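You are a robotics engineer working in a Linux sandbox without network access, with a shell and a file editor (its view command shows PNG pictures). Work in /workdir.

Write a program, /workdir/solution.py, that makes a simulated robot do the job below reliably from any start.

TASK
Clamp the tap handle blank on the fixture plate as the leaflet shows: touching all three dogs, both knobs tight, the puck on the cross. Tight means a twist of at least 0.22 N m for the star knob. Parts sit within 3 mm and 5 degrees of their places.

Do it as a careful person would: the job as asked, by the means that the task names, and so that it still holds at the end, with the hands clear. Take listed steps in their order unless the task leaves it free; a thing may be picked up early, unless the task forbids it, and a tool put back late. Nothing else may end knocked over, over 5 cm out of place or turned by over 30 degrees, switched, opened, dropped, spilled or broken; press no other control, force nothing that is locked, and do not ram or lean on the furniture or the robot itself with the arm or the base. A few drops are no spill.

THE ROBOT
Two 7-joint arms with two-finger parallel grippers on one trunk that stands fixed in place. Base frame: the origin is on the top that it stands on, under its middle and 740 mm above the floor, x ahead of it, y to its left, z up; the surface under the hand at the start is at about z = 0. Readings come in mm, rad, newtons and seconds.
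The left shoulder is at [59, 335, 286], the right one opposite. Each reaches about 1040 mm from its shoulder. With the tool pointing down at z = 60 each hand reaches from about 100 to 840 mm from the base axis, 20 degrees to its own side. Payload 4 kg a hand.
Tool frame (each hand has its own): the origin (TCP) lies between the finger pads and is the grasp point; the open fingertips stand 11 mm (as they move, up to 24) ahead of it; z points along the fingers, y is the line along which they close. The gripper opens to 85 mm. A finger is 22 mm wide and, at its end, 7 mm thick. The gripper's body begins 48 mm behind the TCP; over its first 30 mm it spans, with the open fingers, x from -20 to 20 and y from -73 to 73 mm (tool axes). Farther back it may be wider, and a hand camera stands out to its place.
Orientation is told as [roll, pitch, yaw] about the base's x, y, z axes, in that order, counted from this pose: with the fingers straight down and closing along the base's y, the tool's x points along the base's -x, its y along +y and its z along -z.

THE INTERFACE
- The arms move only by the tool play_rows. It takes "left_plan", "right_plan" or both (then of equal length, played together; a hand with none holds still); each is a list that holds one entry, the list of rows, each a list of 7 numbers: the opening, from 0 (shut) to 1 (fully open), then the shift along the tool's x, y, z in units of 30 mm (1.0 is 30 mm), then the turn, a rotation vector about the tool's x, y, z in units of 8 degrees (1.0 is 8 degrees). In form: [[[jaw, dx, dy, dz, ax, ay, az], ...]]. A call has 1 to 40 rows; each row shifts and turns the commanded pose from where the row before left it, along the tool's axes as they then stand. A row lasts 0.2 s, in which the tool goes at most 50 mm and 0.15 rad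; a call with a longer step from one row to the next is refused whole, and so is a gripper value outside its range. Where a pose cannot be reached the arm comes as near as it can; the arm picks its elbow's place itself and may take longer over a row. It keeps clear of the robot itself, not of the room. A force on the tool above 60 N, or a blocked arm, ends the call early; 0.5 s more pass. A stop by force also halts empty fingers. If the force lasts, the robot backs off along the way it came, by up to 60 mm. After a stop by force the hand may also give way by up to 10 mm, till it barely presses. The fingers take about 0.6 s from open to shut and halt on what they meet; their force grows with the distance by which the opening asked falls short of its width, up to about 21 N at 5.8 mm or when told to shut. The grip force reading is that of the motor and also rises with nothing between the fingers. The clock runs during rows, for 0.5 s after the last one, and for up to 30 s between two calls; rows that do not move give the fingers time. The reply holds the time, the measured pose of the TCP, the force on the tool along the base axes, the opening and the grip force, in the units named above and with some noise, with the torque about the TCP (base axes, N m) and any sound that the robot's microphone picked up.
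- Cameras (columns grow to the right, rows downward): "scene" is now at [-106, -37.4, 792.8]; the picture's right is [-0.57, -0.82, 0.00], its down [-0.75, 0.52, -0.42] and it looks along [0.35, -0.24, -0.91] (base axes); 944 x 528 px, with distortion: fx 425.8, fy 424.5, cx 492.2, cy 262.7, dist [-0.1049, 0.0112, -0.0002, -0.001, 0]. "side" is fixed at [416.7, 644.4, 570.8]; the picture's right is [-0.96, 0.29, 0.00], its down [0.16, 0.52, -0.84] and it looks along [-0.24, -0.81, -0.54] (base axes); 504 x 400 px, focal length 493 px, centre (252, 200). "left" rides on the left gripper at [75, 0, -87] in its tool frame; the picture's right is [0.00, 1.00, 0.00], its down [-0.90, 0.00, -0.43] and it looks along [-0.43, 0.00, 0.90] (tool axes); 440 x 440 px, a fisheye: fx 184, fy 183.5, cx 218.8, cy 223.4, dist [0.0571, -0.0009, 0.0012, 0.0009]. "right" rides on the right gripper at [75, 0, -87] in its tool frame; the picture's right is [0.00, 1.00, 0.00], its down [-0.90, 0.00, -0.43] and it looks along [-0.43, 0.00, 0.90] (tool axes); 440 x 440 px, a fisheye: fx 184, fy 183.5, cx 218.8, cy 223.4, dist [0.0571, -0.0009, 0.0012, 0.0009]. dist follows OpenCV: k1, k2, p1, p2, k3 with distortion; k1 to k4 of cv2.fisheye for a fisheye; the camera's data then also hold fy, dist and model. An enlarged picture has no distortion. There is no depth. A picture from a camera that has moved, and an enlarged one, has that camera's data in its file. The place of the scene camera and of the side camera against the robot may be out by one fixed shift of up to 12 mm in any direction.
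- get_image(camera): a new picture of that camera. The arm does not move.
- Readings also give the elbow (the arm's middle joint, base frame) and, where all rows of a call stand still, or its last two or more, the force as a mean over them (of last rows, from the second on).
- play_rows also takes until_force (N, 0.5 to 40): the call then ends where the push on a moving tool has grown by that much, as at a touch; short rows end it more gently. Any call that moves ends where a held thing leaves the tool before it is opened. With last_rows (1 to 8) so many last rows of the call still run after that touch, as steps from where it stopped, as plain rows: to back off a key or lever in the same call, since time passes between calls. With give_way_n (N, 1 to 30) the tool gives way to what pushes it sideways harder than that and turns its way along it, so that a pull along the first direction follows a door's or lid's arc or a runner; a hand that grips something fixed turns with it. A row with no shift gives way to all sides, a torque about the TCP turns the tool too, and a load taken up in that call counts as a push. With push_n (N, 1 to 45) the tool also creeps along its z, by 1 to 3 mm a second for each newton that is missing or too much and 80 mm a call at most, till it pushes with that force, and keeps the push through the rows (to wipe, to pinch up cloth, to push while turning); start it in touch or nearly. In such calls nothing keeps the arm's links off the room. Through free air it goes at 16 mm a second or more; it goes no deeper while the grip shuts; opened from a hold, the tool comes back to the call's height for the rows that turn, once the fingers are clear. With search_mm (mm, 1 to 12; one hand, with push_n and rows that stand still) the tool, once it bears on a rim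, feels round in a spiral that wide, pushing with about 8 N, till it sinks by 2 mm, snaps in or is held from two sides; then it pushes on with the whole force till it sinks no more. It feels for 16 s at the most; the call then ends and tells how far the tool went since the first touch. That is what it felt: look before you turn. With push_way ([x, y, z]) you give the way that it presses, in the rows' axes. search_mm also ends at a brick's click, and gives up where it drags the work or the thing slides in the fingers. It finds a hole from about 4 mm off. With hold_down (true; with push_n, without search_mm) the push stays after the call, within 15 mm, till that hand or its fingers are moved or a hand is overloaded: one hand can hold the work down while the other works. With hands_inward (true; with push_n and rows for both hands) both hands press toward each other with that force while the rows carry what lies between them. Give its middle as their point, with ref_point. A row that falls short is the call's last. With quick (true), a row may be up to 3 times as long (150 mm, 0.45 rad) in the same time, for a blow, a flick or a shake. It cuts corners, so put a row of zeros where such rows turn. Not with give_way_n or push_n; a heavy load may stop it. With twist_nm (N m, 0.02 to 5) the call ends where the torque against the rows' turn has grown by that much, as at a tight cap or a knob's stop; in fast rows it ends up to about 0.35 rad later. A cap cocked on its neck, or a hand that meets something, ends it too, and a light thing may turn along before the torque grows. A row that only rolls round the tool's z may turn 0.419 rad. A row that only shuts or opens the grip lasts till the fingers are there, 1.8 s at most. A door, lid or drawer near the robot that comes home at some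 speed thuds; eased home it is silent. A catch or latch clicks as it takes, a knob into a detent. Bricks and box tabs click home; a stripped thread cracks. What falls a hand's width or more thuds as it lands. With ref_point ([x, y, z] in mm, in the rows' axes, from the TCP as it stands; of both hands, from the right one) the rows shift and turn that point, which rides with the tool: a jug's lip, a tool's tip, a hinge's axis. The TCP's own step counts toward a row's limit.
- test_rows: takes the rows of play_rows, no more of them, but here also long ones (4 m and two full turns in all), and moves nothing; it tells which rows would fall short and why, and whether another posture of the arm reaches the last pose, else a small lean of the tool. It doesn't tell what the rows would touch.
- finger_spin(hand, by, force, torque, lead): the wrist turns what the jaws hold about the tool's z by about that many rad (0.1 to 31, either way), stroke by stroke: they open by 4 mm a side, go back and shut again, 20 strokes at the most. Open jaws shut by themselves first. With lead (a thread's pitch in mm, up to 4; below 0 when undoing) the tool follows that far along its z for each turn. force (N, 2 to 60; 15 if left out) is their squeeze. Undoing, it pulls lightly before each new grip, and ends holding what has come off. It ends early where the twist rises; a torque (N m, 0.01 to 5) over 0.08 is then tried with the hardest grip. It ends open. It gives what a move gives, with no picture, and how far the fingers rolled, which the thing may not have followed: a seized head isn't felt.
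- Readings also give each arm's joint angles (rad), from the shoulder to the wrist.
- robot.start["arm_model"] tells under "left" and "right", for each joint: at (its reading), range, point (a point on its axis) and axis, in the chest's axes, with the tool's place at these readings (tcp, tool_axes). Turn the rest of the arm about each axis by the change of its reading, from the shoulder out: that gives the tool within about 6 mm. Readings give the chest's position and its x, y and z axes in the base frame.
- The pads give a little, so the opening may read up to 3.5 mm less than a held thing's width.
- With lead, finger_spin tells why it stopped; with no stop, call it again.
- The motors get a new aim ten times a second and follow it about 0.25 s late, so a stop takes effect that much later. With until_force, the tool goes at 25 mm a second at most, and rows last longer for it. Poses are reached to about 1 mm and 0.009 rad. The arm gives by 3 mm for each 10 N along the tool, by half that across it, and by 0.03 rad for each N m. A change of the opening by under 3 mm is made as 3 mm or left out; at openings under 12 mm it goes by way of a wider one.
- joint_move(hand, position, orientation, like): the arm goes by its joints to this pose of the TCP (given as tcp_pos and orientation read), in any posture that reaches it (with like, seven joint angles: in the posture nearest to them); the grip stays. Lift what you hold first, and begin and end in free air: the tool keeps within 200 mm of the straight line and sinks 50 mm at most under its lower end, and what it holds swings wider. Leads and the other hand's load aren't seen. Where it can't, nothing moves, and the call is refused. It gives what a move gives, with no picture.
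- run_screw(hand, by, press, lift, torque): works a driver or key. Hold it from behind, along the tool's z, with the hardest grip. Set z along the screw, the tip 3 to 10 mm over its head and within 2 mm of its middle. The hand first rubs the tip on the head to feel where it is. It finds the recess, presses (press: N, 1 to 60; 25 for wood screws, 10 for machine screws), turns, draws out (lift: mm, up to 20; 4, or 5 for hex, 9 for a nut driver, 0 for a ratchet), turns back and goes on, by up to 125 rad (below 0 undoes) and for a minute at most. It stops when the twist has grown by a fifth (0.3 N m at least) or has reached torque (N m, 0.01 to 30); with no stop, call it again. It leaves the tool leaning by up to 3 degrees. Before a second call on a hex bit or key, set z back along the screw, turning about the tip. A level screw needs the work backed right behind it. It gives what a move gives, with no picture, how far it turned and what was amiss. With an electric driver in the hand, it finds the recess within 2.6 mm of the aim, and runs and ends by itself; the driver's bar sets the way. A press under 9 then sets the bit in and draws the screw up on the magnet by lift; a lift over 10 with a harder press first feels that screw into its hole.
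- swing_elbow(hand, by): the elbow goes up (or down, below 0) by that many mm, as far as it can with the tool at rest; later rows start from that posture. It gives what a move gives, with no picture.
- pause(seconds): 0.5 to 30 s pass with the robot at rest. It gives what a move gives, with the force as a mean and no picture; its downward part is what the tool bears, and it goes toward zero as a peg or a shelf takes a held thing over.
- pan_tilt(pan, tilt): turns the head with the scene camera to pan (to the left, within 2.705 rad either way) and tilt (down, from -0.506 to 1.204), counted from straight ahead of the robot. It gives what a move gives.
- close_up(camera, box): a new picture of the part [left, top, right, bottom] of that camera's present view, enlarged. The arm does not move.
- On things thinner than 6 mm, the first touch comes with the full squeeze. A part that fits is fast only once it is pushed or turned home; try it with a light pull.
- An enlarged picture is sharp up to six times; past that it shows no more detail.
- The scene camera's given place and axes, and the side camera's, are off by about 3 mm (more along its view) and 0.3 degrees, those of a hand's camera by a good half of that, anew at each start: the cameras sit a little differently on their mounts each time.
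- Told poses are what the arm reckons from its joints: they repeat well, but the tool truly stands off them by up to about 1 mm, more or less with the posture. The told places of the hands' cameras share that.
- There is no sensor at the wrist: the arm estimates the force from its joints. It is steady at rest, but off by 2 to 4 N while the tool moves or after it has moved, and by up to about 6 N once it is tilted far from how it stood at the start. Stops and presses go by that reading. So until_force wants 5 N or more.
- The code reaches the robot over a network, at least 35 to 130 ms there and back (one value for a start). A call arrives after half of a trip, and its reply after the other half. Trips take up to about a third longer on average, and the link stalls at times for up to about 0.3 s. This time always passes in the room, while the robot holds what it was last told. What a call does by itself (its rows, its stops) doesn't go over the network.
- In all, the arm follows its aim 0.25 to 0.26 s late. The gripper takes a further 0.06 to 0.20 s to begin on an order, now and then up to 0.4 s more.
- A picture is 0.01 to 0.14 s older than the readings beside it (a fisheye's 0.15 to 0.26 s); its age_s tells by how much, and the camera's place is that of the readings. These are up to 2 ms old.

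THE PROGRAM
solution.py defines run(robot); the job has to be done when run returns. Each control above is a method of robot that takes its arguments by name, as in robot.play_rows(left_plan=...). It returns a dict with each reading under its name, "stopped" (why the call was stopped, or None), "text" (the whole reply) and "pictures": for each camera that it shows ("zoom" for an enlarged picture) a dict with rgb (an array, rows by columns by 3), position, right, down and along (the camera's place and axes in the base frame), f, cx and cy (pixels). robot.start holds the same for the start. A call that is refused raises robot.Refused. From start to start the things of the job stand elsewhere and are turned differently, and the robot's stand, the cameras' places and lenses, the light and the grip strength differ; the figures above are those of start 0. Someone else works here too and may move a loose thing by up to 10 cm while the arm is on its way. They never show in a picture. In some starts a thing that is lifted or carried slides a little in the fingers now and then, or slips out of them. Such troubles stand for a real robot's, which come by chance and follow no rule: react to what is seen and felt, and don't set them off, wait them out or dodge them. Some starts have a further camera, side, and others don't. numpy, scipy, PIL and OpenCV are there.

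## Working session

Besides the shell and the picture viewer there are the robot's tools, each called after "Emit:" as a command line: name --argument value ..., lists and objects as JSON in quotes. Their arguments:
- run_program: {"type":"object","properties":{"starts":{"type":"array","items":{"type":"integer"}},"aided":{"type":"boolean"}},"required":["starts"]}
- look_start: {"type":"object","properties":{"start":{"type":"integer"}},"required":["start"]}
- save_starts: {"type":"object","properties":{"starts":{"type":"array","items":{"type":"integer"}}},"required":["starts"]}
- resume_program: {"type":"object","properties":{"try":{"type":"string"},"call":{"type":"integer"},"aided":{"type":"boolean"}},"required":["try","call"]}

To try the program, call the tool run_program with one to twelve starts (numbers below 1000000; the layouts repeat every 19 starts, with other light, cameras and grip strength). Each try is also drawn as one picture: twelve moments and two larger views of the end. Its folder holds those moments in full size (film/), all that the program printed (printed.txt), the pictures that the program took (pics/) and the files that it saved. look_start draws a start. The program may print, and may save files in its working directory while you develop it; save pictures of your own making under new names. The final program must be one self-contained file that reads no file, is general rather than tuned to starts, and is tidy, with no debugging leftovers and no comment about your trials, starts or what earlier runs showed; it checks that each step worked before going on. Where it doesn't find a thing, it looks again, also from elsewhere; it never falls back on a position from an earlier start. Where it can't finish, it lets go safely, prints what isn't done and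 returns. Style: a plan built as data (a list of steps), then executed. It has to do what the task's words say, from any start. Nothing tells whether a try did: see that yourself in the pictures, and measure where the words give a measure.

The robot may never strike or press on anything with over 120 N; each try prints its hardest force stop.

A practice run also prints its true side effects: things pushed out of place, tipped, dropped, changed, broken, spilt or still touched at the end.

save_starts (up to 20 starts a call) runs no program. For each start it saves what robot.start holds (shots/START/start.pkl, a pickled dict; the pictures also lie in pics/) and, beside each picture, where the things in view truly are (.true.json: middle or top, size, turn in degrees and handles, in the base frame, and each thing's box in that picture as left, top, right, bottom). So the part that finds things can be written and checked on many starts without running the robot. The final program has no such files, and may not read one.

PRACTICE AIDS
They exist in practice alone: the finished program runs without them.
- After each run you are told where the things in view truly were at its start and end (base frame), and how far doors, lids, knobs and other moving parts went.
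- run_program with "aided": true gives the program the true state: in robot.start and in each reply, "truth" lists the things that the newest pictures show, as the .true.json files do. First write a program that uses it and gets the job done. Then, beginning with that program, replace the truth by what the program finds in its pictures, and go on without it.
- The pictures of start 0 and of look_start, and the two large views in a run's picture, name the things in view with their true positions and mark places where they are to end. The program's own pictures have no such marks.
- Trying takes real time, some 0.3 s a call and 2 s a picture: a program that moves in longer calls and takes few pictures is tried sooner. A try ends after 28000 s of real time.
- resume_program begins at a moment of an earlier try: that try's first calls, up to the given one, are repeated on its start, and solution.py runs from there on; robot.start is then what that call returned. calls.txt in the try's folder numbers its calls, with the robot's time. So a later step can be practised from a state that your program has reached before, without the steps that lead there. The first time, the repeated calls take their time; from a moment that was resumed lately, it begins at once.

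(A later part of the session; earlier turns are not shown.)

```bash
cd /workdir; cat src/p1*.py src/p2*.py src/p3*.py
```

```text
"""Clamp the tap handle blank on the fixture plate, in the order that the leaflet gives.

Poses are 4x4 matrices in the base frame. Lengths are in mm; angles are in degrees, joint angles in rad.
"""
import copy
import functools
import itertools
from collections import Counter
from dataclasses import dataclass

import cv2
import numpy as np
from scipy.spatial.transform import Rotation


class Trouble(Exception):
    """A move or a step did not turn out as meant."""


# ---------------------------------------------------------------- geometry

X, Y, Z = np.eye(3)
DOWN = np.diag([-1.0, 1.0, -1.0, 1.0])  # a tool with its fingers straight down


def norm(vectors):
    return np.linalg.norm(vectors, axis=-1)


def unit(vectors):
    return vectors / np.maximum(norm(vectors), 1e-9)[..., None]


def frame(axes, origin):
    pose = np.zeros(np.broadcast_shapes(np.shape(axes)[:-2], np.shape(origin)[:-1]) + (4, 4))
    pose[..., :3, :3], pose[..., :3, 3], pose[..., 3, 3] = axes, origin, 1
    return pose


def shift(x=0.0, y=0.0, z=0.0):
    return frame(np.eye(3), np.stack(np.broadcast_arrays(x, y, z), -1))


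def spin(vectors):
    """The rotation matrices of rotation vectors (rad)."""
    vectors = np.asarray(vectors, float)
    return Rotation.from_rotvec(vectors.reshape(-1, 3)).as_matrix().reshape(vectors.shape + (3,))


def turn(axis, degrees):
    return frame(spin(np.radians(degrees)[..., None] * axis), np.zeros(3))


def inverse(pose):
    back = np.swapaxes(pose[..., :3, :3], -1, -2)
    return frame(back, -(back @ pose[..., :3, 3:])[..., 0])


def carry(pose, points):
    """Points (n, 3), given in the frame of each pose, in the frame that the poses are given in."""
    return points @ np.swapaxes(pose[..., :3, :3], -1, -2) + pose[..., None, :3, 3]


def origin(pose):
    return pose[..., :3, 3]


def rotation_between(a, b):
    """The rotation vector (rad, base axes) that turns pose a into pose b."""
    matrix = b[..., :3, :3] @ np.swapaxes(a[..., :3, :3], -1, -2)
    return Rotation.from_matrix(matrix.reshape(-1, 3, 3)).as_rotvec().reshape(matrix.shape[:-1])


def apart(a, b):
    """How far two poses are apart, in mm and in degrees."""
    trace = (a[..., :3, :3] * b[..., :3, :3]).sum((-1, -2))
    return norm(origin(a) - origin(b)), np.degrees(np.arccos(np.clip((trace - 1) / 2, -1, 1)))


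def angle(a, b):
    return np.degrees(np.arccos(np.clip((unit(a) * unit(b)).sum(-1), -1, 1)))


def tilt(pose):
    return angle(pose[..., :3, 2], Z)


def heading(pose):
    return np.degrees(np.arctan2(pose[..., 1, 0], pose[..., 0, 0]))


def grid(*values):
    """All combinations of the values, as one flat array for each."""
    return [axis.ravel() for axis in np.meshgrid(*values, indexing='ij')]


# ---------------------------------------------------------------- the things of the job

@dataclass(frozen=True)
class Solid:
    """An upright prism: a box or, if round, a cylinder, which may have lobes. A box may slope down to its nose."""
    x: float
    y: float
    half_x: float
    half_y: float
    low: float
    high: float
    round: bool = False
    colour: str = ''
    lobe_depth: float = 0.0
    bevel: float = 0.0
    nose: tuple = (0.0, 0.0)  # length and drop of the slope


def box(length, width, low, high, x=0.0, y=0.0, **looks):
    return Solid(x, y, length / 2, width / 2, low, high, **looks)


def rod(diameter, low, high, x=0.0, y=0.0, **looks):
    return Solid(x, y, diameter / 2, diameter / 2, low, high, True, **looks)


def circle(diameter, x, y, z, lobe_depth=0.0):
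    around = np.linspace(0, 2 * np.pi, 49)
    radius = diameter / 2 - lobe_depth * np.sin(3 * around) ** 2
    return np.c_[x + radius * np.cos(around), y + radius * np.sin(around), np.full(49, z)]


PLATE_TOP = 18.0
STUDS = [(-90, -20), (90, -20)]
HOLES = [(u, v) for u in range(-135, 136, 45) for v in (-65, -20, 25, 70) if (u, v) not in STUDS]
FIXTURES = ('plate', 'board', 'leaflet')
PARTS = {'blank': 1, 'strip': 1, 'bar': 2, 'puck': 1, 'dog': 3, 'knob': 2, 'post': 2}  # how many there are of each
SYMMETRY = {'plate': 360, 'blank': 180, 'strip': 180, 'bar': 360, 'puck': 15, 'dog': 15, 'knob': 60, 'post': 15}
WIDTHS = {'blank': 55, 'strip': 55, 'bar': 24, 'puck': 30, 'dog': 16, 'knob': 37.5, 'post': 22}  # between the fingers

SOLIDS = {
    'plate': [box(320, 180, 0, PLATE_TOP)] + [rod(8, PLATE_TOP, 70, *stud) for stud in STUDS],
    'board': [box(230, 200, 0, 12, colour='plywood'), box(40, 170, 12, 28, -80, 0), box(40, 110, 12, 28, -10, 30),
              rod(7, 12, 22, 70, -28), rod(7, 12, 22, 70, 52)],
    'leaflet': [box(308, 420, -2, 0, 154)],
    'dog': [rod(16, 0, 22, colour='brass', bevel=0.3), rod(9.5, -13.5, 0, colour='brass')],
    'post': [rod(22, 0, 32, colour='grey', bevel=0.2), rod(9.5, -13.5, 0, colour='grey')],
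    'knob': [rod(41.8, 11.5, 23, colour='grey', lobe_depth=5, bevel=0.5), rod(18, 0, 11.5)],
    'puck': [rod(30, 0, 12, colour='blue', bevel=0.2), rod(24.7, 12, 16)],
    'strip': [box(250, 55, 0, 8, colour='fibreboard')],
    'blank': [box(250, 55, 0, 24, colour='walnut')],
    'bar': [box(103, 24, 0, 12, -4.5, colour='red', nose=(17, 9))],
    'column': [rod(112, 0, 345)],
    'mast': [rod(110, 0, 55), box(170, 76, 50, 120, -15), rod(130, 110, 900, -55)],
    'link': [rod(112, -56, 56)],
}
MARKS = {  # lines that show on a thing's upper side
    'plate': [circle(10, *hole, PLATE_TOP) for hole in HOLES],
    'board': [circle(10.5, *hole, 28) for hole in ((-80, -60), (-80, 0), (-80, 60), (-10, 0), (-10, 60))],
    'blank': [circle(diameter, 0, 0, 24) for diameter in (37.7, 41.9)],
    'bar': [circle(9.6, 0, 0, 12), np.array([[30, -12, 12], [30, 12, 12]])],
}
FACES = {'puck': [(16, 'steel'), (0, 'blue')]}  # the height and the colour of an upper and a lower face
EXTENT = {kind: max(np.hypot(abs(s.x) + s.half_x, abs(s.y) + s.half_y) for s in solids) + 20
          for kind, solids in SOLIDS.items()}


def is_round(kind):
    return SOLIDS[kind][0].round


def attitudes(tilts, step=360, spins=(0,)):
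    """Ways to stand or lie: spun about the own axis, then tilted toward azimuths a step apart."""
    tilts, azimuths, spins = grid(tilts, np.arange(0, 360, step), spins)
    return (turn(Z, azimuths) @ turn(Y, tilts) @ turn(Z, spins))[(tilts % 180 > 0) | (azimuths == 0)]


@dataclass(eq=False)
class Thing:
    kind: str
    pose: np.ndarray

    @property
    def centre(self):
        solid = SOLIDS[self.kind][0]
        return (self.pose @ [solid.x, solid.y, (solid.low + solid.high) / 2, 1])[:3]

    def turn_by(self, vector):
        """Turns the thing about its centre by a rotation vector (rad)."""
        self.pose = frame(spin(vector), self.centre) @ shift(*-self.centre) @ self.pose


def solid_distance(solid, points):
    """The signed distance from a solid of points given in its thing's frame."""
    def outside(a, b):
        return np.sqrt(np.maximum(a, 0) ** 2 + np.maximum(b, 0) ** 2) + np.minimum(np.maximum(a, b), 0)

    x, y, z = points[..., 0] - solid.x, points[..., 1] - solid.y, points[..., 2]
    if solid.round:
        side = np.sqrt(x * x + y * y) - solid.half_x
        if solid.lobe_depth:
            side += solid.lobe_depth * np.sin(3 * np.arctan2(y, x)) ** 2
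    else:
        side = outside(np.abs(x) - solid.half_x, np.abs(y) - solid.half_y)
    nose, drop = solid.nose
    top = solid.high - drop * np.clip((x - solid.half_x) / nose + 1, 0, 1) if nose else solid.high
    return outside(side, np.maximum(solid.low - z, z - top))


@functools.cache
def rims_of(solid):
    """The closed upper and lower outline of a solid."""
    if solid.round:
        return (circle(2 * (solid.half_x - solid.bevel), solid.x, solid.y, solid.high - solid.bevel / 2, solid.lobe_depth),
                circle(2 * solid.half_x, solid.x, solid.y, solid.low, solid.lobe_depth))
    x, y, (nose, drop) = solid.half_x, solid.half_y, solid.nose
    side = [(-x, y, 0), (x - nose, y, 0), (x, y, -drop)] if nose else [(-x, y, 0), (x, y, 0)]
    upper = np.array([*(np.array(side) * [1, -1, 1]), *side[::-1], (-x, -y, 0)]) + [solid.x, solid.y, solid.high]
    return upper, upper * [1, 1, 0] + solid.low * Z


@functools.cache
def balls_of(kind):
    """Balls (x, y, z, radius) that fill a thing."""
    balls = []
    for solid in SOLIDS[kind]:
        half = np.array([solid.half_x, solid.half_y, (solid.high - solid.low) / 2])
        radius = min(half.min(), 8)
        spans = [np.linspace(radius - h, h - radius, int(np.ceil((h - radius) / 7)) + 1) for h in half]
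        points = np.stack(grid(*spans), -1)
        if solid.round:
            points[:, :2] = unit(points[:, :2]) * np.abs(points[:, :2]).max(1, keepdims=True)
        balls += [[*point, radius] for point in points + [solid.x, solid.y, (solid.high + solid.low) / 2]]
    return np.array(balls)


def carry_balls(pose, balls):
    return np.c_[carry(pose, balls[:, :3]), balls[:, 3]]


def fingertip(opening):
    """How far the fingertips stand ahead of the TCP."""
    return np.sqrt(57.1 ** 2 - (opening / 2 - 5) ** 2) - 32.9


def gripper_balls(opening):
    """Balls (x, y, z, radius) that fill the gripper, in the tool frame; the first eight are the fingertips' corners."""
    tip, half = fingertip(opening), opening / 2
    knuckle, link = np.array([half + 14, tip - 53]), np.array([30 + opening / 4.2, -88])
    finger = [(x, half + y, tip, 0) for x in (-11, 11) for y in (0, 7)]
    finger += [(x, half + 3.5, tip - z, 3.5) for x in (-7.5, 0, 7.5) for z in (3.5, 9, 15, 22, 29, 36)]
    finger += [(x, half + 7, tip - z, 6.5) for x in (-4.5, 4.5) for z in (13, 22, 31)]
    finger += [(0, half + 10, tip - 41, 11)]
    finger += [(0, *(knuckle + share * (link - knuckle)), 14 + 4 * share) for share in (0, 0.33, 0.67, 1)]
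    balls = [(x, side * y, z, radius) for x, y, z, radius in finger for side in (1, -1)]
    balls += [(0, y, z, 21) for y in (-20, 0, 20) for z in (-68, -88)]
    balls += [(0, 0, -118, 40), (0, 0, -145, 40), (-38, 0, -98, 20), (-38, 0, -114, 20), (52, 0, -105, 18),
              (83, 0, -100, 24)]
    balls += [(57, y, -155, 27) for y in (-28, 0, 28)] + [(0, 0, z, 46) for z in (-185, -225, -265, -310)]
    return np.array(balls, float)


def lowest(poses, balls):
    """The height of the lowest point of balls that ride with the poses."""
    heights = (poses[..., 2, :3] @ ball[:3] - ball[3] for ball in balls)
    return functools.reduce(np.minimum, heights) + poses[..., 2, 3]


class World:
    """What is known to stand on the table. Beyond the area of the job the hands keep high."""

    def __init__(self, things=()):
        self.things = list(things)
        self.lost = []  # things that are no longer where they were last known to be
        self.area = None

    def all(self, kind):
        return [thing for thing in self.things if thing.kind == kind]

    @property
    def plate(self):
        return self.all('plate')[0]

    def add(self, thing):
        self.things.append(thing)
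        if thing.kind != 'leaflet':
            places = carry(thing.pose, np.vstack(rims_of(SOLIDS[thing.kind][0])))[:, :2]
            corners = np.vstack([places - 100, places + 100, *(() if self.area is None else self.area)])
            self.area = corners.min(0), corners.max(0)

    def forget(self, thing):
        self.things.remove(thing)
        self.lost.append(thing)

    def without(self, thing):
        return World(other for other in self.things if other is not thing)

    def missing(self, kind):
        return PARTS[kind] - len(self.all(kind))

    def distance_to_limits(self, points, floor):
        """The distance of points from a floor over the table and from the limits that the hands keep within."""
        x, y, z = np.moveaxis(points, -1, 0)
        if self.area is None:
            above = z - 270
        else:
            inside = np.minimum(points[..., :2] - self.area[0], self.area[1] - points[..., :2]).min(-1)
            above = np.minimum(z - floor, np.maximum(inside, z - 170))
        return np.minimum(above, np.minimum(640 - x, 830 - np.abs(y)))

    def distance_to_things(self, points, others=(), ignore=()):
        """The distance of points from the nearest thing, up to 70 mm."""
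        flat = points.reshape(-1, 3)
        nearest = np.full(len(flat), 70.0)
        bounds = flat[:, :2].min(0), flat[:, :2].max(0)
        for thing in [*self.things, *others]:
            place = origin(thing.pose)[:2]
            if thing in ignore or norm(place - np.clip(place, *bounds)) > EXTENT[thing.kind] + 70:
                continue
            local = carry(inverse(thing.pose), flat)
            for solid in SOLIDS[thing.kind]:
                near = np.flatnonzero((np.abs(local[:, 0] - solid.x) < solid.half_x + 70)
                                      & (np.abs(local[:, 1] - solid.y) < solid.half_y + 70)
                                      & (local[:, 2] < solid.high + 70))
                nearest[near] = np.minimum(nearest[near], solid_distance(solid, local[near]))
        return nearest.reshape(points.shape[:-1])

    def distance(self, points, others=(), ignore=(), floor=0.0):
        return np.minimum(self.distance_to_limits(points, floor), self.distance_to_things(points, others, ignore))


# ---------------------------------------------------------------- the arms

FULL_OPENING = 85.0
HIGH = 88.0  # the height that hands and loads keep when they travel


class Arm:
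    """One arm: its kinematics, its free paths and its moves."""

    def __init__(self, cell, side, start):
        self.cell, self.side = cell, side
        self.opening = min(FULL_OPENING, start[side + '_width'])
        self.held, self.hold, self.held_width = None, None, 0  # the load, its pose in the tool frame and its width
        self.failures = []  # tool poses at which something went wrong
        model = start['arm_model'][side]
        chest = frame(np.transpose(start['chest axes']), start['chest position'])
        self.at, self.limits = np.array(model['at']), np.array(model['range'])
        self.points = carry(chest, np.array(model['point']))
        self.axes = unit(np.array(model['axis']) @ chest[:3, :3].T)
        self.model_tool = chest @ frame(np.transpose(model['tool_axes']), model['tcp'])
        self.twists = np.zeros((7, 4, 4))
        self.twists[:, :3, :3] = np.cross(np.eye(3), self.axes[:, None])
        self.twists[:, :3, 3] = np.cross(self.points, self.axes)
        self.upright, points, axes = self.forward(np.zeros(7))
        self.signs = np.sign([axis[1 if joint % 2 else 2] for joint, axis in enumerate(axes)])
        self.shoulder = np.array([*points[0, :2], points[1, 2]])
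        self.lengths = np.diff([*points[1::2, 2], self.upright[2, 3]])
        self.column = Thing('column', shift(*self.shoulder[:2]))
        outward = np.sign(self.shoulder[1])
        self.rest = shift(*(self.shoulder + [170, 295 * outward, 50])) @ turn(Z, 180 + 60 * outward) @ DOWN
        self.at_rest = self.as_obstacles(self.posture(self.rest)[0])

    # readings

    def reading(self, name):
        return np.array(self.cell.reply[f'{self.side}_{name}'], float)

    @property
    def pose(self):
        axes = Rotation.from_euler('xyz', self.reading('orientation')).as_matrix()
        return frame(axes, self.reading('tcp_pos')) @ DOWN

    @property
    def joints(self):
        return self.reading('joint angles')

    @property
    def width(self):
        return float(self.reading('width'))

    @property
    def resting(self):
        return apart(self.pose, self.rest)[0] < 20

    # kinematics

    def forward(self, joints):
        """The tool's pose and a point and the axis of each joint."""
        change = (joints - self.at)[..., None, None]
        links = np.eye(4) + np.sin(change) * self.twists + (1 - np.cos(change)) * (self.twists @ self.twists)
        for joint in range(1, 7):
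            links[..., joint, :, :] = links[..., joint - 1, :, :] @ links[..., joint, :, :]
        points = carry(links, self.points[:, None])[..., 0, :]
        return links[..., 6, :, :] @ self.model_tool, points, (links[..., :3, :3] @ self.axes[..., None])[..., 0]

    def posture(self, poses):
        """Rough joint angles for tool poses with the elbow up, and how far (rad) they keep from all limits."""
        upper, fore, hand = self.lengths
        x, y, z = np.moveaxis(origin(poses) - hand * poses[..., :3, 2] - self.shoulder, -1, 0)
        span = np.sqrt(x * x + y * y + z * z)
        bend = np.arccos(np.clip((span ** 2 - upper ** 2 - fore ** 2) / (2 * upper * fore), -1, 1))
        swing = np.arctan2(y, x)
        lift = np.arctan2(np.hypot(x, y), z) - np.arctan2(fore * np.sin(bend), upper + fore * np.cos(bend))
        forearm = spin(swing[..., None] * Z) @ spin((lift + bend)[..., None] * Y)
        wrist = np.swapaxes(forearm, -1, -2) @ poses[..., :3, :3] @ self.upright[:3, :3].T
        joints = self.signs * np.stack([swing, lift, 0 * swing, bend, np.arctan2(wrist[..., 1, 2], wrist[..., 0, 2]),
                                        np.arccos(np.clip(wrist[..., 2, 2], -1, 1)),
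                                        np.arctan2(wrist[..., 2, 1], -wrist[..., 2, 0])], -1)
        room = np.minimum(joints - self.limits[:, 0], self.limits[:, 1] - joints) - [0.9, 0, 0, 0, 1.3, 0, 0.25]
        return joints, np.minimum(room.min(-1), np.minimum(bend - 0.35, np.abs(joints[..., 5]) - 0.25))

    def solve(self, pose, joints):
        """The joint angles for a tool pose, near the given ones."""
        for _ in range(6):
            tool, points, axes = self.forward(joints)
            miss = np.r_[(origin(pose) - origin(tool)) / 300, rotation_between(tool, pose)]
            jacobian = np.hstack([np.cross(axes, origin(tool) - points) / 300, axes])
            joints = joints + jacobian @ np.linalg.solve(jacobian.T @ jacobian + 1e-3 * np.eye(6), miss)
        return joints

    def effort(self, poses, since=None):
        """A cost of going to tool poses: about the seconds it takes, more near joint limits, infinite beyond."""
        joints, room = self.posture(poses)
        seconds = np.abs(joints - (self.joints if since is None else since)).max(-1) / 0.6
        return np.where(room > 0.04, seconds + 25 * np.maximum(0, 0.3 - room), np.inf)

    # free paths

    def link_points(self, joints):
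        shoulder, elbow, wrist = np.moveaxis(self.forward(joints)[1][..., 1::2, None, :], -3, 0)
        share = np.linspace(0.2, 1, 5)[:, None]
        return np.concatenate([shoulder + share * (elbow - shoulder), elbow + share * (wrist - elbow)], -2)

    def as_obstacles(self, joints):
        points = [*self.link_points(joints), *carry(self.forward(joints)[0], np.outer([-30, -110, -200], Z))]
        return [Thing('link', shift(*point)) for point in points]

    @property
    def other(self):
        return next(arm for arm in self.cell.arms if arm is not self)

    def link_clearance(self, joints, others=None):
        """How far the upper arm and forearm keep from everything; the other arm counts as resting unless given."""
        body = [part for part in self.cell.trunk if part is not self.column] + (others or self.other.at_rest)
        return self.cell.world.distance(self.link_points(joints), body).min(-1) - 50

    def balls(self):
        """The balls of the gripper and of what it holds."""
        if self.held is None:
            return gripper_balls(self.opening)
        return np.vstack([gripper_balls(self.width), carry_balls(self.hold, balls_of(self.held.kind))])

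    def clearance(self, poses, balls, ignore=(), floor=0.0, others=None):
        """How far balls that ride with the tool keep from everything, at each of the poses."""
        body = self.cell.trunk + (others or self.other.at_rest)
        return (self.cell.world.distance(carry(poses, balls[:, :3]), body, ignore, floor) - balls[:, 3]).min(-1)

    def route(self, goal):
        """Tool poses along a free way to the goal, or None."""
        start, balls = self.pose, self.balls()
        others = self.other.as_obstacles(self.other.joints)
        ends = self.clearance(np.array([start, goal]), balls, floor=HIGH - 18, others=others)
        first, last = self.joints, self.solve(goal, self.posture(goal)[0])
        middle = self.posture(shift(*(self.shoulder + [300, -0.45 * self.shoulder[1], 20])) @ turn(Z, 180) @ DOWN)[0]
        raised = [[self.solve(shift(z=rise) @ start, first), self.solve(shift(z=rise) @ goal, last)]
                  for rise in (40, 90, 160)]
        ways = [[], raised[0][:1], raised[0][1:], *raised, [middle], [raised[1][0], middle, raised[1][1]]]
        for growth, vias in itertools.product((0.1, 0.0), ways):
            stops = [first, *vias, last]
            joints = np.vstack([np.linspace(a, b, int(np.abs(a - b).max() / 0.04) + 2)
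                                for a, b in zip(stops, stops[1:])])
            if np.abs(np.clip(joints, *self.limits.T) - joints).max() > 0.02:
                continue
            poses = self.forward(joints)[0]
            share = np.linspace(0, 1, len(poses))[:, None]
            poses[:, :3, 3] += (1 - share) * origin(start - poses[0]) + share * origin(goal - poses[-1])
            wanted = np.minimum(15, np.minimum(ends[0] - 2 + growth * apart(poses, start)[0],
                                               ends[1] - 2 + growth * apart(poses, goal)[0]))
            links = self.link_clearance(joints, others)
            if (growth or wanted.min() > 0) and links.min() > min(0, links[0] - 10) \
                    and (self.clearance(poses, balls, floor=HIGH - 18, others=others) >= wanted).all():
                return [*poses[1:-1], goal]
        return None

    # moves

    def rows(self, poses, step=40.0, twist=7.5):
        """Rows that lead from the present pose along the poses, each of at most `step` mm and `twist` degrees."""
        path = np.array([self.pose, *poses])
        length, swing = apart(path[:-1], path[1:])
        marks = np.r_[0, np.cumsum(np.maximum(np.maximum(length / step, swing / twist), 1e-6))]
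        rows, last = [], path[0]
        for mark in np.linspace(0, marks[-1], int(np.ceil(marks[-1])) + 1)[1:]:
            leg = min(np.searchsorted(marks, mark), len(poses))
            a, b, share = path[leg - 1], path[leg], (mark - marks[leg - 1]) / (marks[leg] - marks[leg - 1])
            pose = frame(spin(share * rotation_between(a, b)) @ a[:3, :3], origin(a + share * (b - a)))
            change = inverse(last) @ pose
            rows.append(self.row(origin(change), np.degrees(rotation_between(np.eye(4), change))))
            last = pose
        return rows

    def row(self, move=(0, 0, 0), degrees=(0, 0, 0)):
        return [self.opening / FULL_OPENING, *(float(mm) / 30 for mm in move), *(float(d) / 8 for d in degrees)]

    def play(self, rows, **options):
        """Plays rows; tells why they were stopped, or None."""
        for first in range(0, len(rows), 40):
            self.cell.call('play_rows', **{self.side + '_plan': [rows[first:first + 40]]}, **options)
            if self.held and self.width < 4:
                thing = self.give_up_load()
                raise Trouble(f'the {thing.kind} slipped out of the fingers')
            if self.cell.reply['stopped']:
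                break
        return self.cell.reply['stopped']

    def go(self, *poses):
        """Moves through free air and checks that the hand has arrived."""
        length = apart(self.pose, poses[-1])[0]
        stopped = self.play(self.rows(poses) + [self.row()])
        distance, degrees = apart(self.pose, poses[-1])
        if stopped or distance > 6 + 0.015 * length or degrees > 2.5:
            self.fail(poses[-1], f'the {self.side} hand did not arrive ({stopped or "it fell short"})')

    def travel(self, goal):
        path = self.route(goal)
        if path is None:
            self.fail(goal, f'no free way for the {self.side} hand')
        self.go(*path)
        elbows = self.forward(np.array([self.joints, self.posture(goal)[0]]))[1][:, 3]
        if norm(elbows[1] - elbows[0]) > 90:
            self.cell.call('swing_elbow', hand=self.side, by=float(elbows[1, 2] - elbows[0, 2] + 10))

    def feel(self, goal, beyond=(0, 0, 0), force=7.0):
        """Moves gently to the goal and on by `beyond`, unless it meets something; tells how far it is from the goal."""
        left = apart(self.pose, goal)[0]
        while True:
            stopped = self.play(self.rows([shift(*beyond) @ goal], step=5) + [self.row()], until_force=force)
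            before, left = left, apart(self.pose, goal)[0]
            if not stopped or left < 1.5 or before - left < 1:
                return left

    def settle(self, goal):
        """Works off the last millimetre to a goal."""
        for _ in range(3):
            if apart(self.pose, goal)[0] > 0.6:
                self.go(goal)

    def roll(self, degrees, lead=0.0, step=23.9, **options):
        """Rolls the tool about its z, following a thread's lead; tells why it was stopped, or None."""
        count = int(abs(degrees) // step) + 1
        return self.play([self.row(lead * degrees / 360 / count * Z, degrees / count * Z)] * count, **options)

    def own_axes(self, vector):
        return [float(part) for part in vector @ self.pose[:3, :3]]

    def set_opening(self, opening):
        self.opening = float(np.clip(opening, 0, FULL_OPENING))
        self.play([self.row()])

    def give_up_load(self):
        """Notes that the fingers no longer hold their load, which then has to be looked for."""
        thing, self.held = self.held, None
        thing.pose = self.pose @ self.hold
        self.cell.world.lost.append(thing)
        return thing

    def fail(self, pose, message):
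        self.failures.append(pose)
        raise Trouble(message)
```

```bash
cd /workdir; cat src/p4*.py src/p6*.py src/p7*.py
```

```text
# ---------------------------------------------------------------- cameras

def picture_pose(picture):
    return frame(np.column_stack([picture['right'], picture['down'], picture['along']]), picture['position'])


class Camera:
    """The scene camera or a hand's camera, with the correction found for its mount."""

    def __init__(self, cell, name, picture, arm=None):
        self.cell, self.name, self.lens, self.arm = cell, name, picture, arm
        self.mount = inverse(arm.pose) @ picture_pose(picture) if arm else picture_pose(picture)
        self.correction = np.eye(4)
        self.stiffness = 0.3 / np.repeat([2.0, 0.003] if arm else [8.0, 0.005], 3) ** 2  # against shifts and turns
        logs = np.log(picture['rgb'].reshape(-1, 3) + 8.0)
        self.cast = np.median(logs - logs[:, 1:2], 0)  # the tint of the light

    @property
    def pose(self):
        return self.arm.pose @ self.mount if self.arm else self.mount

    def pixels(self, points):
        """Where points, given in the camera's frame, lie in its plain picture."""
        sideways = np.maximum(norm(points[:, :2]), 1e-9)
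        off_axis = np.arctan2(sideways, points[:, 2])
        if self.lens.get('model') != 'fisheye':
            off_axis = np.tan(np.minimum(off_axis, 1.0))
        k1, k2 = self.lens.get('dist', (0, 0))[:2]
        radius = self.lens['f'] * off_axis * (1 + k1 * off_axis ** 2 + k2 * off_axis ** 4)
        return [self.lens['cx'], self.lens['cy']] + points[:, :2] * (radius / sideways)[:, None]

    def look(self, point, half_width):
        """An enlarged picture of what lies within half_width (mm) to either side of the point."""
        size = np.array(self.lens['rgb'].shape[1::-1])
        local = carry(inverse(self.pose), np.array([point], float))[0]
        half = half_width * norm(local) / local[2] * np.array([1, size[1] / size[0], 0])
        corners = self.pixels(local + half * [[-1, -1, 0], [1, -1, 0], [-1, 1, 0], [1, 1, 0]])
        low = np.clip([corners[::2, 0].max(), corners[:2, 1].max()], 0, size - 20)
        high = np.clip([corners[1::2, 0].min(), corners[2:, 1].min()], low + 20, size)
        reply = self.cell.robot.close_up(camera=self.name, box=[int(round(edge)) for edge in (*low, *high)])
        view = View(self, reply['pictures']['zoom'])
        if self.arm:
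            view.cover(carry_balls(self.arm.pose, gripper_balls(self.arm.width)))
        return view


# ---------------------------------------------------------------- choosing how to hold a thing

FINGER_ROOM = 9.0  # how much wider than a thing the fingers are opened
EASED = shift(z=2.5)  # coming close to what lies below costs less than coming close to what stands beside


@dataclass
class Grips:
    """Ways to hold a kind of thing at one width: tool poses in its frame, with a cost for holding it poorly."""
    width: float
    tools: np.ndarray
    costs: np.ndarray
    exact: bool = True  # whether the thing keeps its pose as the fingers shut


def rate_grips(width, centre, spots, axes, aside, depth):
    """Grips with the tips `depth` past the centre, and which of the spots around the centre their pads bear on."""
    tip = fingertip(width)
    tools = shift(*centre) @ axes @ DOWN @ shift(-aside, 0, depth - tip)
    local = carry(inverse(tools), centre + spots)
    on_pad = (np.abs(local[..., 0]) < 11) & (local[..., 2] < tip)
    contact = on_pad.sum(1) / on_pad.sum(1).max()
    lever = norm(on_pad @ spots) / np.maximum(on_pad.sum(1), 1)
    return tools, np.where(contact > 0.3, 5 * (1 - contact) ** 2 + lever / 6 + np.abs(aside) / 12, np.inf), on_pad


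@functools.cache
def grips_across(kind, max_pitch=135, by_pin=False):
    """Grips that close across a thing's body, or across its pin, pitched from its own upright by up to max_pitch."""
    solid = SOLIDS[kind][by_pin]
    width = 2 * solid.half_x if by_pin else WIDTHS[kind]
    if solid.round:
        pitch, aside, depth, flip = grid(range(-135, 136, 15), range(-9, 10, 3), np.arange(-4.5, 16, 2.5), [0])
        lines = [-8.3, 8.3] if solid.lobe_depth else [0]
    else:
        pitch, aside, depth, flip = grid(range(-40, 41, 8), [0], np.arange(-6, 11, 1.0), range(0, SYMMETRY[kind], 180))
        lines = range(-10, 11, 2)
    half_height = (solid.high - solid.low) / 2
    x, z = grid(lines, np.arange(0.5 - half_height, half_height))
    tools, costs, on_pad = rate_grips(width, np.array([solid.x, 0, solid.low + half_height]), np.c_[x, 0 * x, z],
                                      turn(Y, pitch) @ turn(Z, flip), aside, depth)
    usable = np.isfinite(costs) & (np.abs(pitch) <= max_pitch)
    if solid.lobe_depth:
        usable &= on_pad.reshape(len(tools), 2, -1).sum(2).min(1) >= 3
    if not solid.round:
        usable &= lowest(tools, gripper_balls(width)) > 1.5
    if by_pin:
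        balls = gripper_balls(width)
        usable &= (solid_distance(SOLIDS[kind][0], carry(tools, balls[:, :3])) - balls[:, 3]).min(1) > 1.5
    return Grips(width, tools[usable], (costs + np.abs(pitch) / 60 + 5 * by_pin)[usable])


@functools.cache
def grips_endwise(kind, skew=0):
    """Grips that close on the two ends of a round thing, or askew to its axis."""
    aside, depth, flip = grid(range(-9, 10, 3), np.arange(2, 11, 2.0), [0, 180])
    axes = turn(X, 90.0) @ turn(Z, float(skew))
    rims = np.vstack([rim for solid in SOLIDS[kind] for rim in rims_of(solid)]) @ axes[:3, :3]
    low, high = rims.min(0), rims.max(0)
    tools, costs, _ = rate_grips((high - low)[1], axes[:3, :3] @ (low + high) / 2, carry(axes @ turn(X, 90.0), circle(7, 0, 0, 0)),
                                 axes @ turn(Z, flip), aside, depth)
    usable = np.isfinite(costs)
    return Grips((high - low)[1], tools[usable], costs[usable] + (8 if skew else 3), exact=not skew)


def grips_at(point, facing, width=0, opening=0):
    """Ways to have the fingertips at a point of the plate, with upright sides that face a heading.

    These sides are the pads if the fingers are to shut to a width, else the edges of the shut fingers.
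    """
    lean, flip = grid(range(-30, 31, 15), (0, 180))
    axes = turn(Z, facing) @ turn(X, lean) @ turn(Z, flip + 90 * (width > 0)) @ DOWN @ shift(z=-fingertip(width))
    return Grips(opening, shift(*point) @ shift(z=-lowest(axes, gripper_balls(width)[:8])) @ axes, np.abs(lean) / 15)


def all_grips(kind, askew):
    """The families of grips by which a thing can at least be moved elsewhere."""
    if askew:
        return [grips_endwise(kind, skew) for skew in range(-75, 76, 15) if skew and is_round(kind)]
    return [grips_across(kind), *([grips_endwise(kind)] if is_round(kind) else []),
            *([grips_across(kind, by_pin=True)] if kind in ('dog', 'post') else [])]


def alike(kind, pose):
    """The poses of a thing that can't be told from the given one; for a round thing one has a level y."""
    if SYMMETRY[kind] < 60 and tilt(pose) > 1:
        pose = pose @ turn(Z, np.degrees(np.arctan2(pose[2, 1], pose[2, 0])))
    return pose @ turn(Z, np.arange(0, 360, SYMMETRY[kind]))


def backed_off(tools, balls):
    """The poses from which hands come in along their fingers."""
    return tools @ shift(z=-np.maximum(65, (HIGH - lowest(tools, balls)) / np.maximum(-tools[..., 2, 2], 0.4)))


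def cost_of_room(room):
    return np.where(room > 1.5, 0.2 * np.maximum(0, 6 - room) ** 2, np.inf)


class Options:
    """What it costs to have the hand at a thing, for each grip (rows) and each of its like poses (columns)."""

    def __init__(self, arm, thing, pose, grips, opening, roll):
        self.arm, self.thing, self.poses = arm, thing, alike(thing.kind, pose)
        self.open, self.shut = gripper_balls(opening), gripper_balls(grips.width)
        self.rolls = turn(Z, np.arange(30, roll + 1, 30.0))
        self.tools = self.poses @ grips.tools[:, None]
        lean = angle(self.tools[..., :3, 2], -Z)
        usable = (lean < 63) & (lowest(self.tools, self.shut[:8]) > 1.5)
        self.plain, self.cost = np.full((2, *lean.shape), np.inf)
        self.checked = np.zeros(lean.shape, bool)
        if usable.any():
            self.plain[usable] = (lean[usable] / 25) ** 2 + 0.3 * arm.effort(self.tools[usable])
        for failure in arm.failures:
            distance, degrees = apart(self.tools, failure)
            self.plain += 4 * (distance < 120) * (degrees < 25)
        usable = np.isfinite(self.plain)
        if usable.any():
            room = arm.clearance(np.array([np.eye(4), EASED])[:, None] @ self.tools[usable], self.shut[:8], [thing])
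            self.cost[usable] = np.where(room[0] > 1.5, self.plain[usable] + cost_of_room(room[1]), np.inf)

    def check(self, rows):
        """Brings the cost of the best option of each of these grips up to date with the whole way in and out."""
        columns = self.cost[rows].argmin(1)
        fresh = ~self.checked[rows, columns]
        if not fresh.any():
            return
        index = rows[fresh], columns[fresh]
        tools = EASED @ self.tools[index][:, None]
        hover, rolled = backed_off(tools, self.open), tools @ self.rolls
        empty = np.concatenate([tools @ shift(z=-np.array([0, 8, 20, 40])), rolled], 1)
        loaded = shift(z=np.array([0, 15, 40, 90])) @ tools
        room = np.min([self.arm.clearance(empty, self.open, [self.thing]).min(1),
                       self.arm.clearance(loaded, self.shut, [self.thing]).min(1),
                       self.arm.clearance(hover, self.open, [self.thing]).min(1) - 4], 0)
        joints, reach = self.arm.posture(np.concatenate([tools, hover, loaded[:, -1:], rolled], 1))
        free = (reach.min(1) > 0.04) & (self.arm.link_clearance(joints[:, :3]).min(1) > 5)
        self.cost[index] = np.where(free, self.plain[index] + cost_of_room(room), np.inf)
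        self.checked[index] = True

    def sure_cost(self):
        return np.where(self.checked, self.cost, np.inf)


@dataclass
class Move:
    """A way for an arm to take a thing and to set it at a target."""
    cost: float
    arm: Arm
    thing: Thing
    grips: Grips
    opening: float
    grip: np.ndarray  # the tool's pose in the thing's frame
    start: np.ndarray  # the thing's pose now, as this grip counts it
    target: np.ndarray


def plan_move(arm, thing, grips, target=None, room=FINGER_ROOM, roll=0):
    """The cheapest free way to hold a thing where it is and at the target, where the hand can then roll; or None."""
    poses = [pose for pose in (None if thing is arm.held else thing.pose, target) if pose is not None]
    ends = [Options(arm, thing, pose, grips, grips.width + room, roll * (pose is poses[-1])) for pose in poses]
    for _ in range(40):
        hoped = grips.costs + sum(end.cost.min(1) for end in ends)
        sure = grips.costs + sum(end.sure_cost().min(1) for end in ends)
        if sure.min() <= hoped.min() + 0.4:
            break
        for end in ends:
            end.check(np.argsort(hoped)[:min(30, np.isfinite(hoped).sum())])
    row = sure.argmin()
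    if np.isinf(sure[row]):
        return None
    start, target = (end.poses[end.sure_cost()[row].argmin()] for end in (ends[0], ends[-1]))
    return Move(sure[row], arm, thing, grips, grips.width + room, grips.tools[row], start, target)


def cheapest(moves, good_enough=5.0):
    """The first good move, else the cheapest; or None."""
    best = None
    for move in filter(None, moves):
        best = move if best is None or move.cost < best.cost else best
        if best.cost < good_enough:
            break
    return best


# ---------------------------------------------------------------- the robot as a whole

class Cell:
    """The robot, with what it knows of the table. One arm works at a time; the other rests at its side."""

    def __init__(self, robot):
        self.robot, self.reply = robot, robot.start
        self.world = World()
        self.arms = [Arm(self, side, robot.start) for side in ('left', 'right')]
        for arm in self.arms:
            arm.camera = Camera(self, arm.side, robot.start['pictures'][arm.side], arm)
        self.scene = Camera(self, 'scene', robot.start['pictures']['scene'])
        self.trunk = [Thing('mast', np.eye(4))] + [arm.column for arm in self.arms]

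    def call(self, control, **arguments):
        self.reply = getattr(self.robot, control)(**arguments)

    def make_way_for(self, arm):
        """Brings the other arm, or both, to rest."""
        for other in self.arms:
            if other is not arm and not other.resting:
                other.travel(other.rest)

    def arms_for(self, point):
        """The arms, the handier one for a place first."""
        return sorted(self.arms, key=lambda arm: norm((point - arm.shoulder)[:2]) + 450 * arm.resting)

    def turn_head(self, pan):
        self.call('pan_tilt', pan=pan, tilt=1.2)
        self.scene.mount = picture_pose(self.robot.get_image(camera='scene')['pictures']['scene'])

    def view_from_elsewhere(self, arm, point, half_width, earlier=(), height=None, yaw=None, sides=range(0, 360, 30)):
        """Brings a hand's camera over the point, well away from the earlier views, and takes a picture."""
        self.make_way_for(arm)
        height = height or max(160 + 0.4 * half_width, 1.75 * half_width)
        yaws = np.r_[heading(arm.pose @ DOWN), np.arange(0, 360, 30.0)] if yaw is None else [yaw]
        slant, azimuth, yaws, lean, rise = grid([0.3, 0.5, 0.7], np.radians(sides), yaws, [0, 15, 30, -15], [0, 40, 110])
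        eyes = point + (height + rise)[:, None] * np.c_[slant * np.cos(azimuth), slant * np.sin(azimuth), 1 + 0 * slant]
        poses = frame(np.eye(3), eyes) @ turn(unit(np.cross(Z, point - arm.shoulder)), lean) @ turn(Z, yaws) @ DOWN
        poses = poses @ shift(*-origin(arm.camera.mount))
        off_axis = angle((poses @ arm.camera.mount)[:, :3, 2], point - eyes)
        cost = np.maximum(arm.effort(poses), apart(poses, arm.pose)[0] / 200)
        cost += 2 * slant ** 2 + np.abs(lean) / 30 + rise / 20 + np.where(off_axis < 35, (off_axis / 25) ** 2, np.inf)
        for view in earlier:
            cost[angle(eyes - point, view.eye - point) < 30] = np.inf
        balls = arm.balls()
        for index in np.argsort(cost)[:min(400, np.isfinite(cost).sum())]:
            sight = np.linspace(eyes[index], point, 20)[2:-4]
            in_the_way = norm(sight[:, None] - carry(poses[index], balls[:, :3])) - balls[:, 3]
            if (in_the_way.min(1) > np.linspace(3, 20, len(sight))).all() \
                    and arm.clearance(poses[index], balls, floor=HIGH - 18) > 18 \
                    and self.world.distance_to_things(sight, self.trunk).min() > 0:
                path = arm.route(poses[index])
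                if path:
                    arm.go(*path)
                    return arm.camera.look(point, half_width)
        return None


def close_half_width(kind):
    return max(50, EXTENT[kind] - 8)


class Scout:
    """Finds the things, and keeps the knowledge of them up to date."""

    def __init__(self, cell):
        self.cell, self.world = cell, cell.world
        self.unused_overview = None

    def overview(self, pan=-0.1):
        """With the arms out of the way: a wide view of the table, and sharper views of its parts."""
        self.cell.make_way_for(None)
        self.cell.turn_head(pan)
        wide = [self.cell.scene.look([330, -100, 0], 720)]
        sharp = [self.cell.scene.look([x, y, 15], 235) for x in (165, 385) for y in (220, -130, -480)]
        links = [link for arm in self.cell.arms for link in arm.at_rest]
        for view in wide + sharp:
            view.cover_things(self.cell.trunk + links + self.world.all('leaflet'))
        return wide, sharp

    def find_fixture(self, kind, wide, sharp):
        wide = [view.without(self.world.things) for view in wide]
        views, freedom, flips = (wide, SLIDING, [0]) if kind == 'leaflet' else (sharp, LEVEL, [0, 180])
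        rated = []
        for guess in sightings(kind, wide)[:3]:
            fit(guess, wide, SLIDING, reaches=(10, 8, 6, 5, 4, 3, 2))
            for flip in flips:
                thing = fit(Thing(kind, guess.pose @ turn(Z, flip)), views, freedom, reaches=(8, 6, *WIDE_REACHES))
                rated.append((support(thing, views)[0], thing))
        score, thing = max(rated, key=lambda item: item[0], default=(0, None))
        if score < CONFIRMED:
            raise Trouble(f'the {kind} was not found')
        return thing

    def survey(self, pan):
        """Finds the plate, the pin board and the leaflet, and trues the cameras on the plate."""
        self.world.things.clear()
        wide, sharp = self.overview(pan)
        for kind in FIXTURES:
            self.world.add(self.find_fixture(kind, wide, sharp))
        plate, scene = self.world.plate, self.cell.scene
        as_seen = plate.pose
        plate.pose = shift(z=-as_seen[2, 3]) @ as_seen
        for arm in self.cell.arms:
            views = self.calibration_views(arm, origin(plate.pose) + PLATE_TOP * Z)
            place = origin(plate.pose)[:2]
            plate.pose = search('plate', views, [turn(Z, heading(plate.pose))], place - 20, place + 20, [9], 2, 1)[0][1]
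            calibrate(plate, views)
            if support(plate, views)[0] < CONFIRMED:
                raise Trouble(f'the {arm.side} camera does not make out the plate')
        change = plate.pose @ inverse(as_seen)
        scene.correction = inverse(scene.mount) @ change @ scene.mount @ scene.correction
        calibrate(plate, sharp + views)
        for thing, views in zip(self.world.things[1:], (sharp, wide)):
            thing.pose = change @ thing.pose
            thing.pose[2, 3] = 0
            fit(thing, views, SLIDING, reaches=(8, 6, *WIDE_REACHES))
        for view in wide + sharp:
            view.cover_things(self.world.all('leaflet'))
        self.unused_overview = wide, sharp

    def calibration_views(self, arm, point):
        facing = np.degrees(np.arctan2(*(arm.shoulder - point)[1::-1]))
        views = [self.cell.view_from_elsewhere(arm, point, 120, height=200, yaw=facing + yaw) for yaw in (-70, 0, 70)]
        if not any(views):
            raise Trouble(f'the {arm.side} camera finds no place to look at the plate from')
        return list(filter(None, views))

    def hand_view(self, point, half_width, **choices):
        """A view of a place by whichever hand can take it, in a list."""
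        views = (self.cell.view_from_elsewhere(arm, point, half_width, **choices) for arm in self.cell.arms_for(point))
        return list(itertools.islice(filter(None, views), 1))

    def searches(self):
        """Views to look for missing things in, from the likeliest places on: for large things and for small ones."""
        last_place = self.world.lost[-1].centre if self.world.lost else np.array([300.0, 0, 20])
        while self.world.lost:
            thing = self.world.lost.pop()
            if self.world.missing(thing.kind):
                views = self.hand_view(np.r_[thing.centre[:2], 20], min(220, 100 + EXTENT[thing.kind]))
                yield views, views
        (wide, sharp), self.unused_overview = self.unused_overview or self.overview(), None
        if any(self.world.missing(kind) for kind in PARTS if not is_round(kind)):
            wide = wide + self.hand_view(self.cell.arms[1].shoulder * [1, 1, 0] + [235, -150, 20], 220)
        yield wide, sharp
        places = np.stack(grid([170, 400], [-560, -310, -60, 190, 440], [20]), -1)
        for place in sorted(places, key=lambda place: norm(place - last_place)):
            views = self.hand_view(place, 160)
            yield views, views

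    def take_stock(self):
        """Makes sure that the place of every part is known."""
        searches = self.searches()
        while missing := [kind for kind in PARTS if self.world.missing(kind)]:
            large, small = next(searches, (None, None))
            if large is None:
                raise Trouble('not found: ' + ', '.join(missing))
            for kind in missing:
                views = [view.without(self.world.things) for view in (small if is_round(kind) else large)]
                guesses = [guess for guess in sightings(kind, views) if not self.is_taken(guess)]
                for guess in guesses[:self.world.missing(kind) + 1]:
                    if self.world.missing(kind):
                        self.inspect(guess)
        self.world.lost.clear()

    def is_taken(self, thing):
        """Whether a known part is where this one is thought to be."""
        return any(norm(thing.centre - other.centre) < 11 for other in self.world.things if other.kind in PARTS)

    def inspect(self, guess, expected=False):
        """Looks at a place from two sides, and takes in the thing if it is there."""
        half_width, views = close_half_width(guess.kind), []
        for arm in self.cell.arms_for(guess.centre):
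            while len(views) < 2 and (view := self.cell.view_from_elsewhere(arm, guess.centre, half_width, views)):
                views.append(view)
        if len(views) < 2:
            return None
        thing = fit(copy.copy(guess), views, LEVEL, self.world, WIDE_REACHES[2:])
        if not expected or support(thing, views, self.world)[0] < CONVINCING:
            score, thing = identify(guess, [view.without(self.world.things) for view in views], self.world)
            if score < CONFIRMED or self.is_taken(thing):
                return None
        self.world.add(thing)
        for blank in self.world.all('blank'):
            if thing.kind == 'puck' and norm(thing.centre - blank.centre) < 30:
                seen = fit(copy.copy(blank), views, LEVEL, self.world.without(blank), WIDE_REACHES[1:])
                thing.pose = blank.pose @ inverse(seen.pose) @ thing.pose
        return thing

    def follow_plate(self, view):
        """Corrects the place of the plate by a view of it, and with it that of all that stands on it."""
        plate = self.world.plate
        before = inverse(plate.pose)
        fit(plate, [view], SLIDING, self.world)
        for thing in self.world.things:
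            if thing.kind in PARTS and solid_distance(SOLIDS['plate'][0], carry(before, thing.centre[None] * [1, 1, 0]) + Z) < 0:
                thing.pose = plate.pose @ before @ thing.pose

    def locate(self, thing, place):
        """Finds a flat part anew that lies near its place on the plate; tells how far off it is, in mm and degrees."""
        views = self.hand_view(thing.centre, close_half_width(thing.kind))
        if views:
            self.follow_plate(views[0])
            place = self.world.plate.pose @ place
            centre, rests = Thing(thing.kind, place).centre, turn(Z, heading(place) + np.arange(-12, 13.0))
            thing.pose = search(thing.kind, views, rests, centre[:2] - 25, centre[:2] + 25, centre[2:], 1.5, 1)[0][1]
            if support(fit(thing, views, SLIDING, self.world), views, self.world)[0] > 0.2:
                return apart(thing.pose, place)
        self.world.forget(thing)
        raise Trouble(f'the {thing.kind} is not to be seen at its place')

    def gap(self, part, dog):
        """Measures in a close view along a long part's side how far it is from the top of a dog, which may lean."""
        x, y, _ = origin(inverse(part.pose) @ dog.pose)
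        outward = np.sign(y) * Y if abs(x) < SOLIDS[part.kind][0].half_x else np.sign(x) * X
        along = heading(part.pose) + 90 * outward[0]
        views = self.hand_view(dog.centre - 14 * part.pose[:3, :3] @ outward, 42, sides=(along, along + 180))
        if not views:
            raise Trouble('there is no place to look at the dogs from')
        seen = [fit(copy.copy(thing), views, SLIDING, self.world.without(thing), WIDE_REACHES[2:]) for thing in (part, dog)]
        place = origin(inverse(seen[0].pose) @ seen[1].pose) * [1, 1, 0] + Z
        return solid_distance(SOLIDS[part.kind][0], place[None])[0] - WIDTHS['dog'] / 2

    def review(self, view, thing):
        """Corrects the place of a part by a view of it, and forgets the parts that are missing from that view."""
        for part in [other for other in self.world.things if other.kind in PARTS]:
            if part is thing:
                fit(part, [view], SLIDING, self.world, WIDE_REACHES[2:])
            score, share = support(part, [view], self.world)
            if share > 0.7 and score < (0.3 if part is thing else 0.1):
                self.world.forget(part)
```

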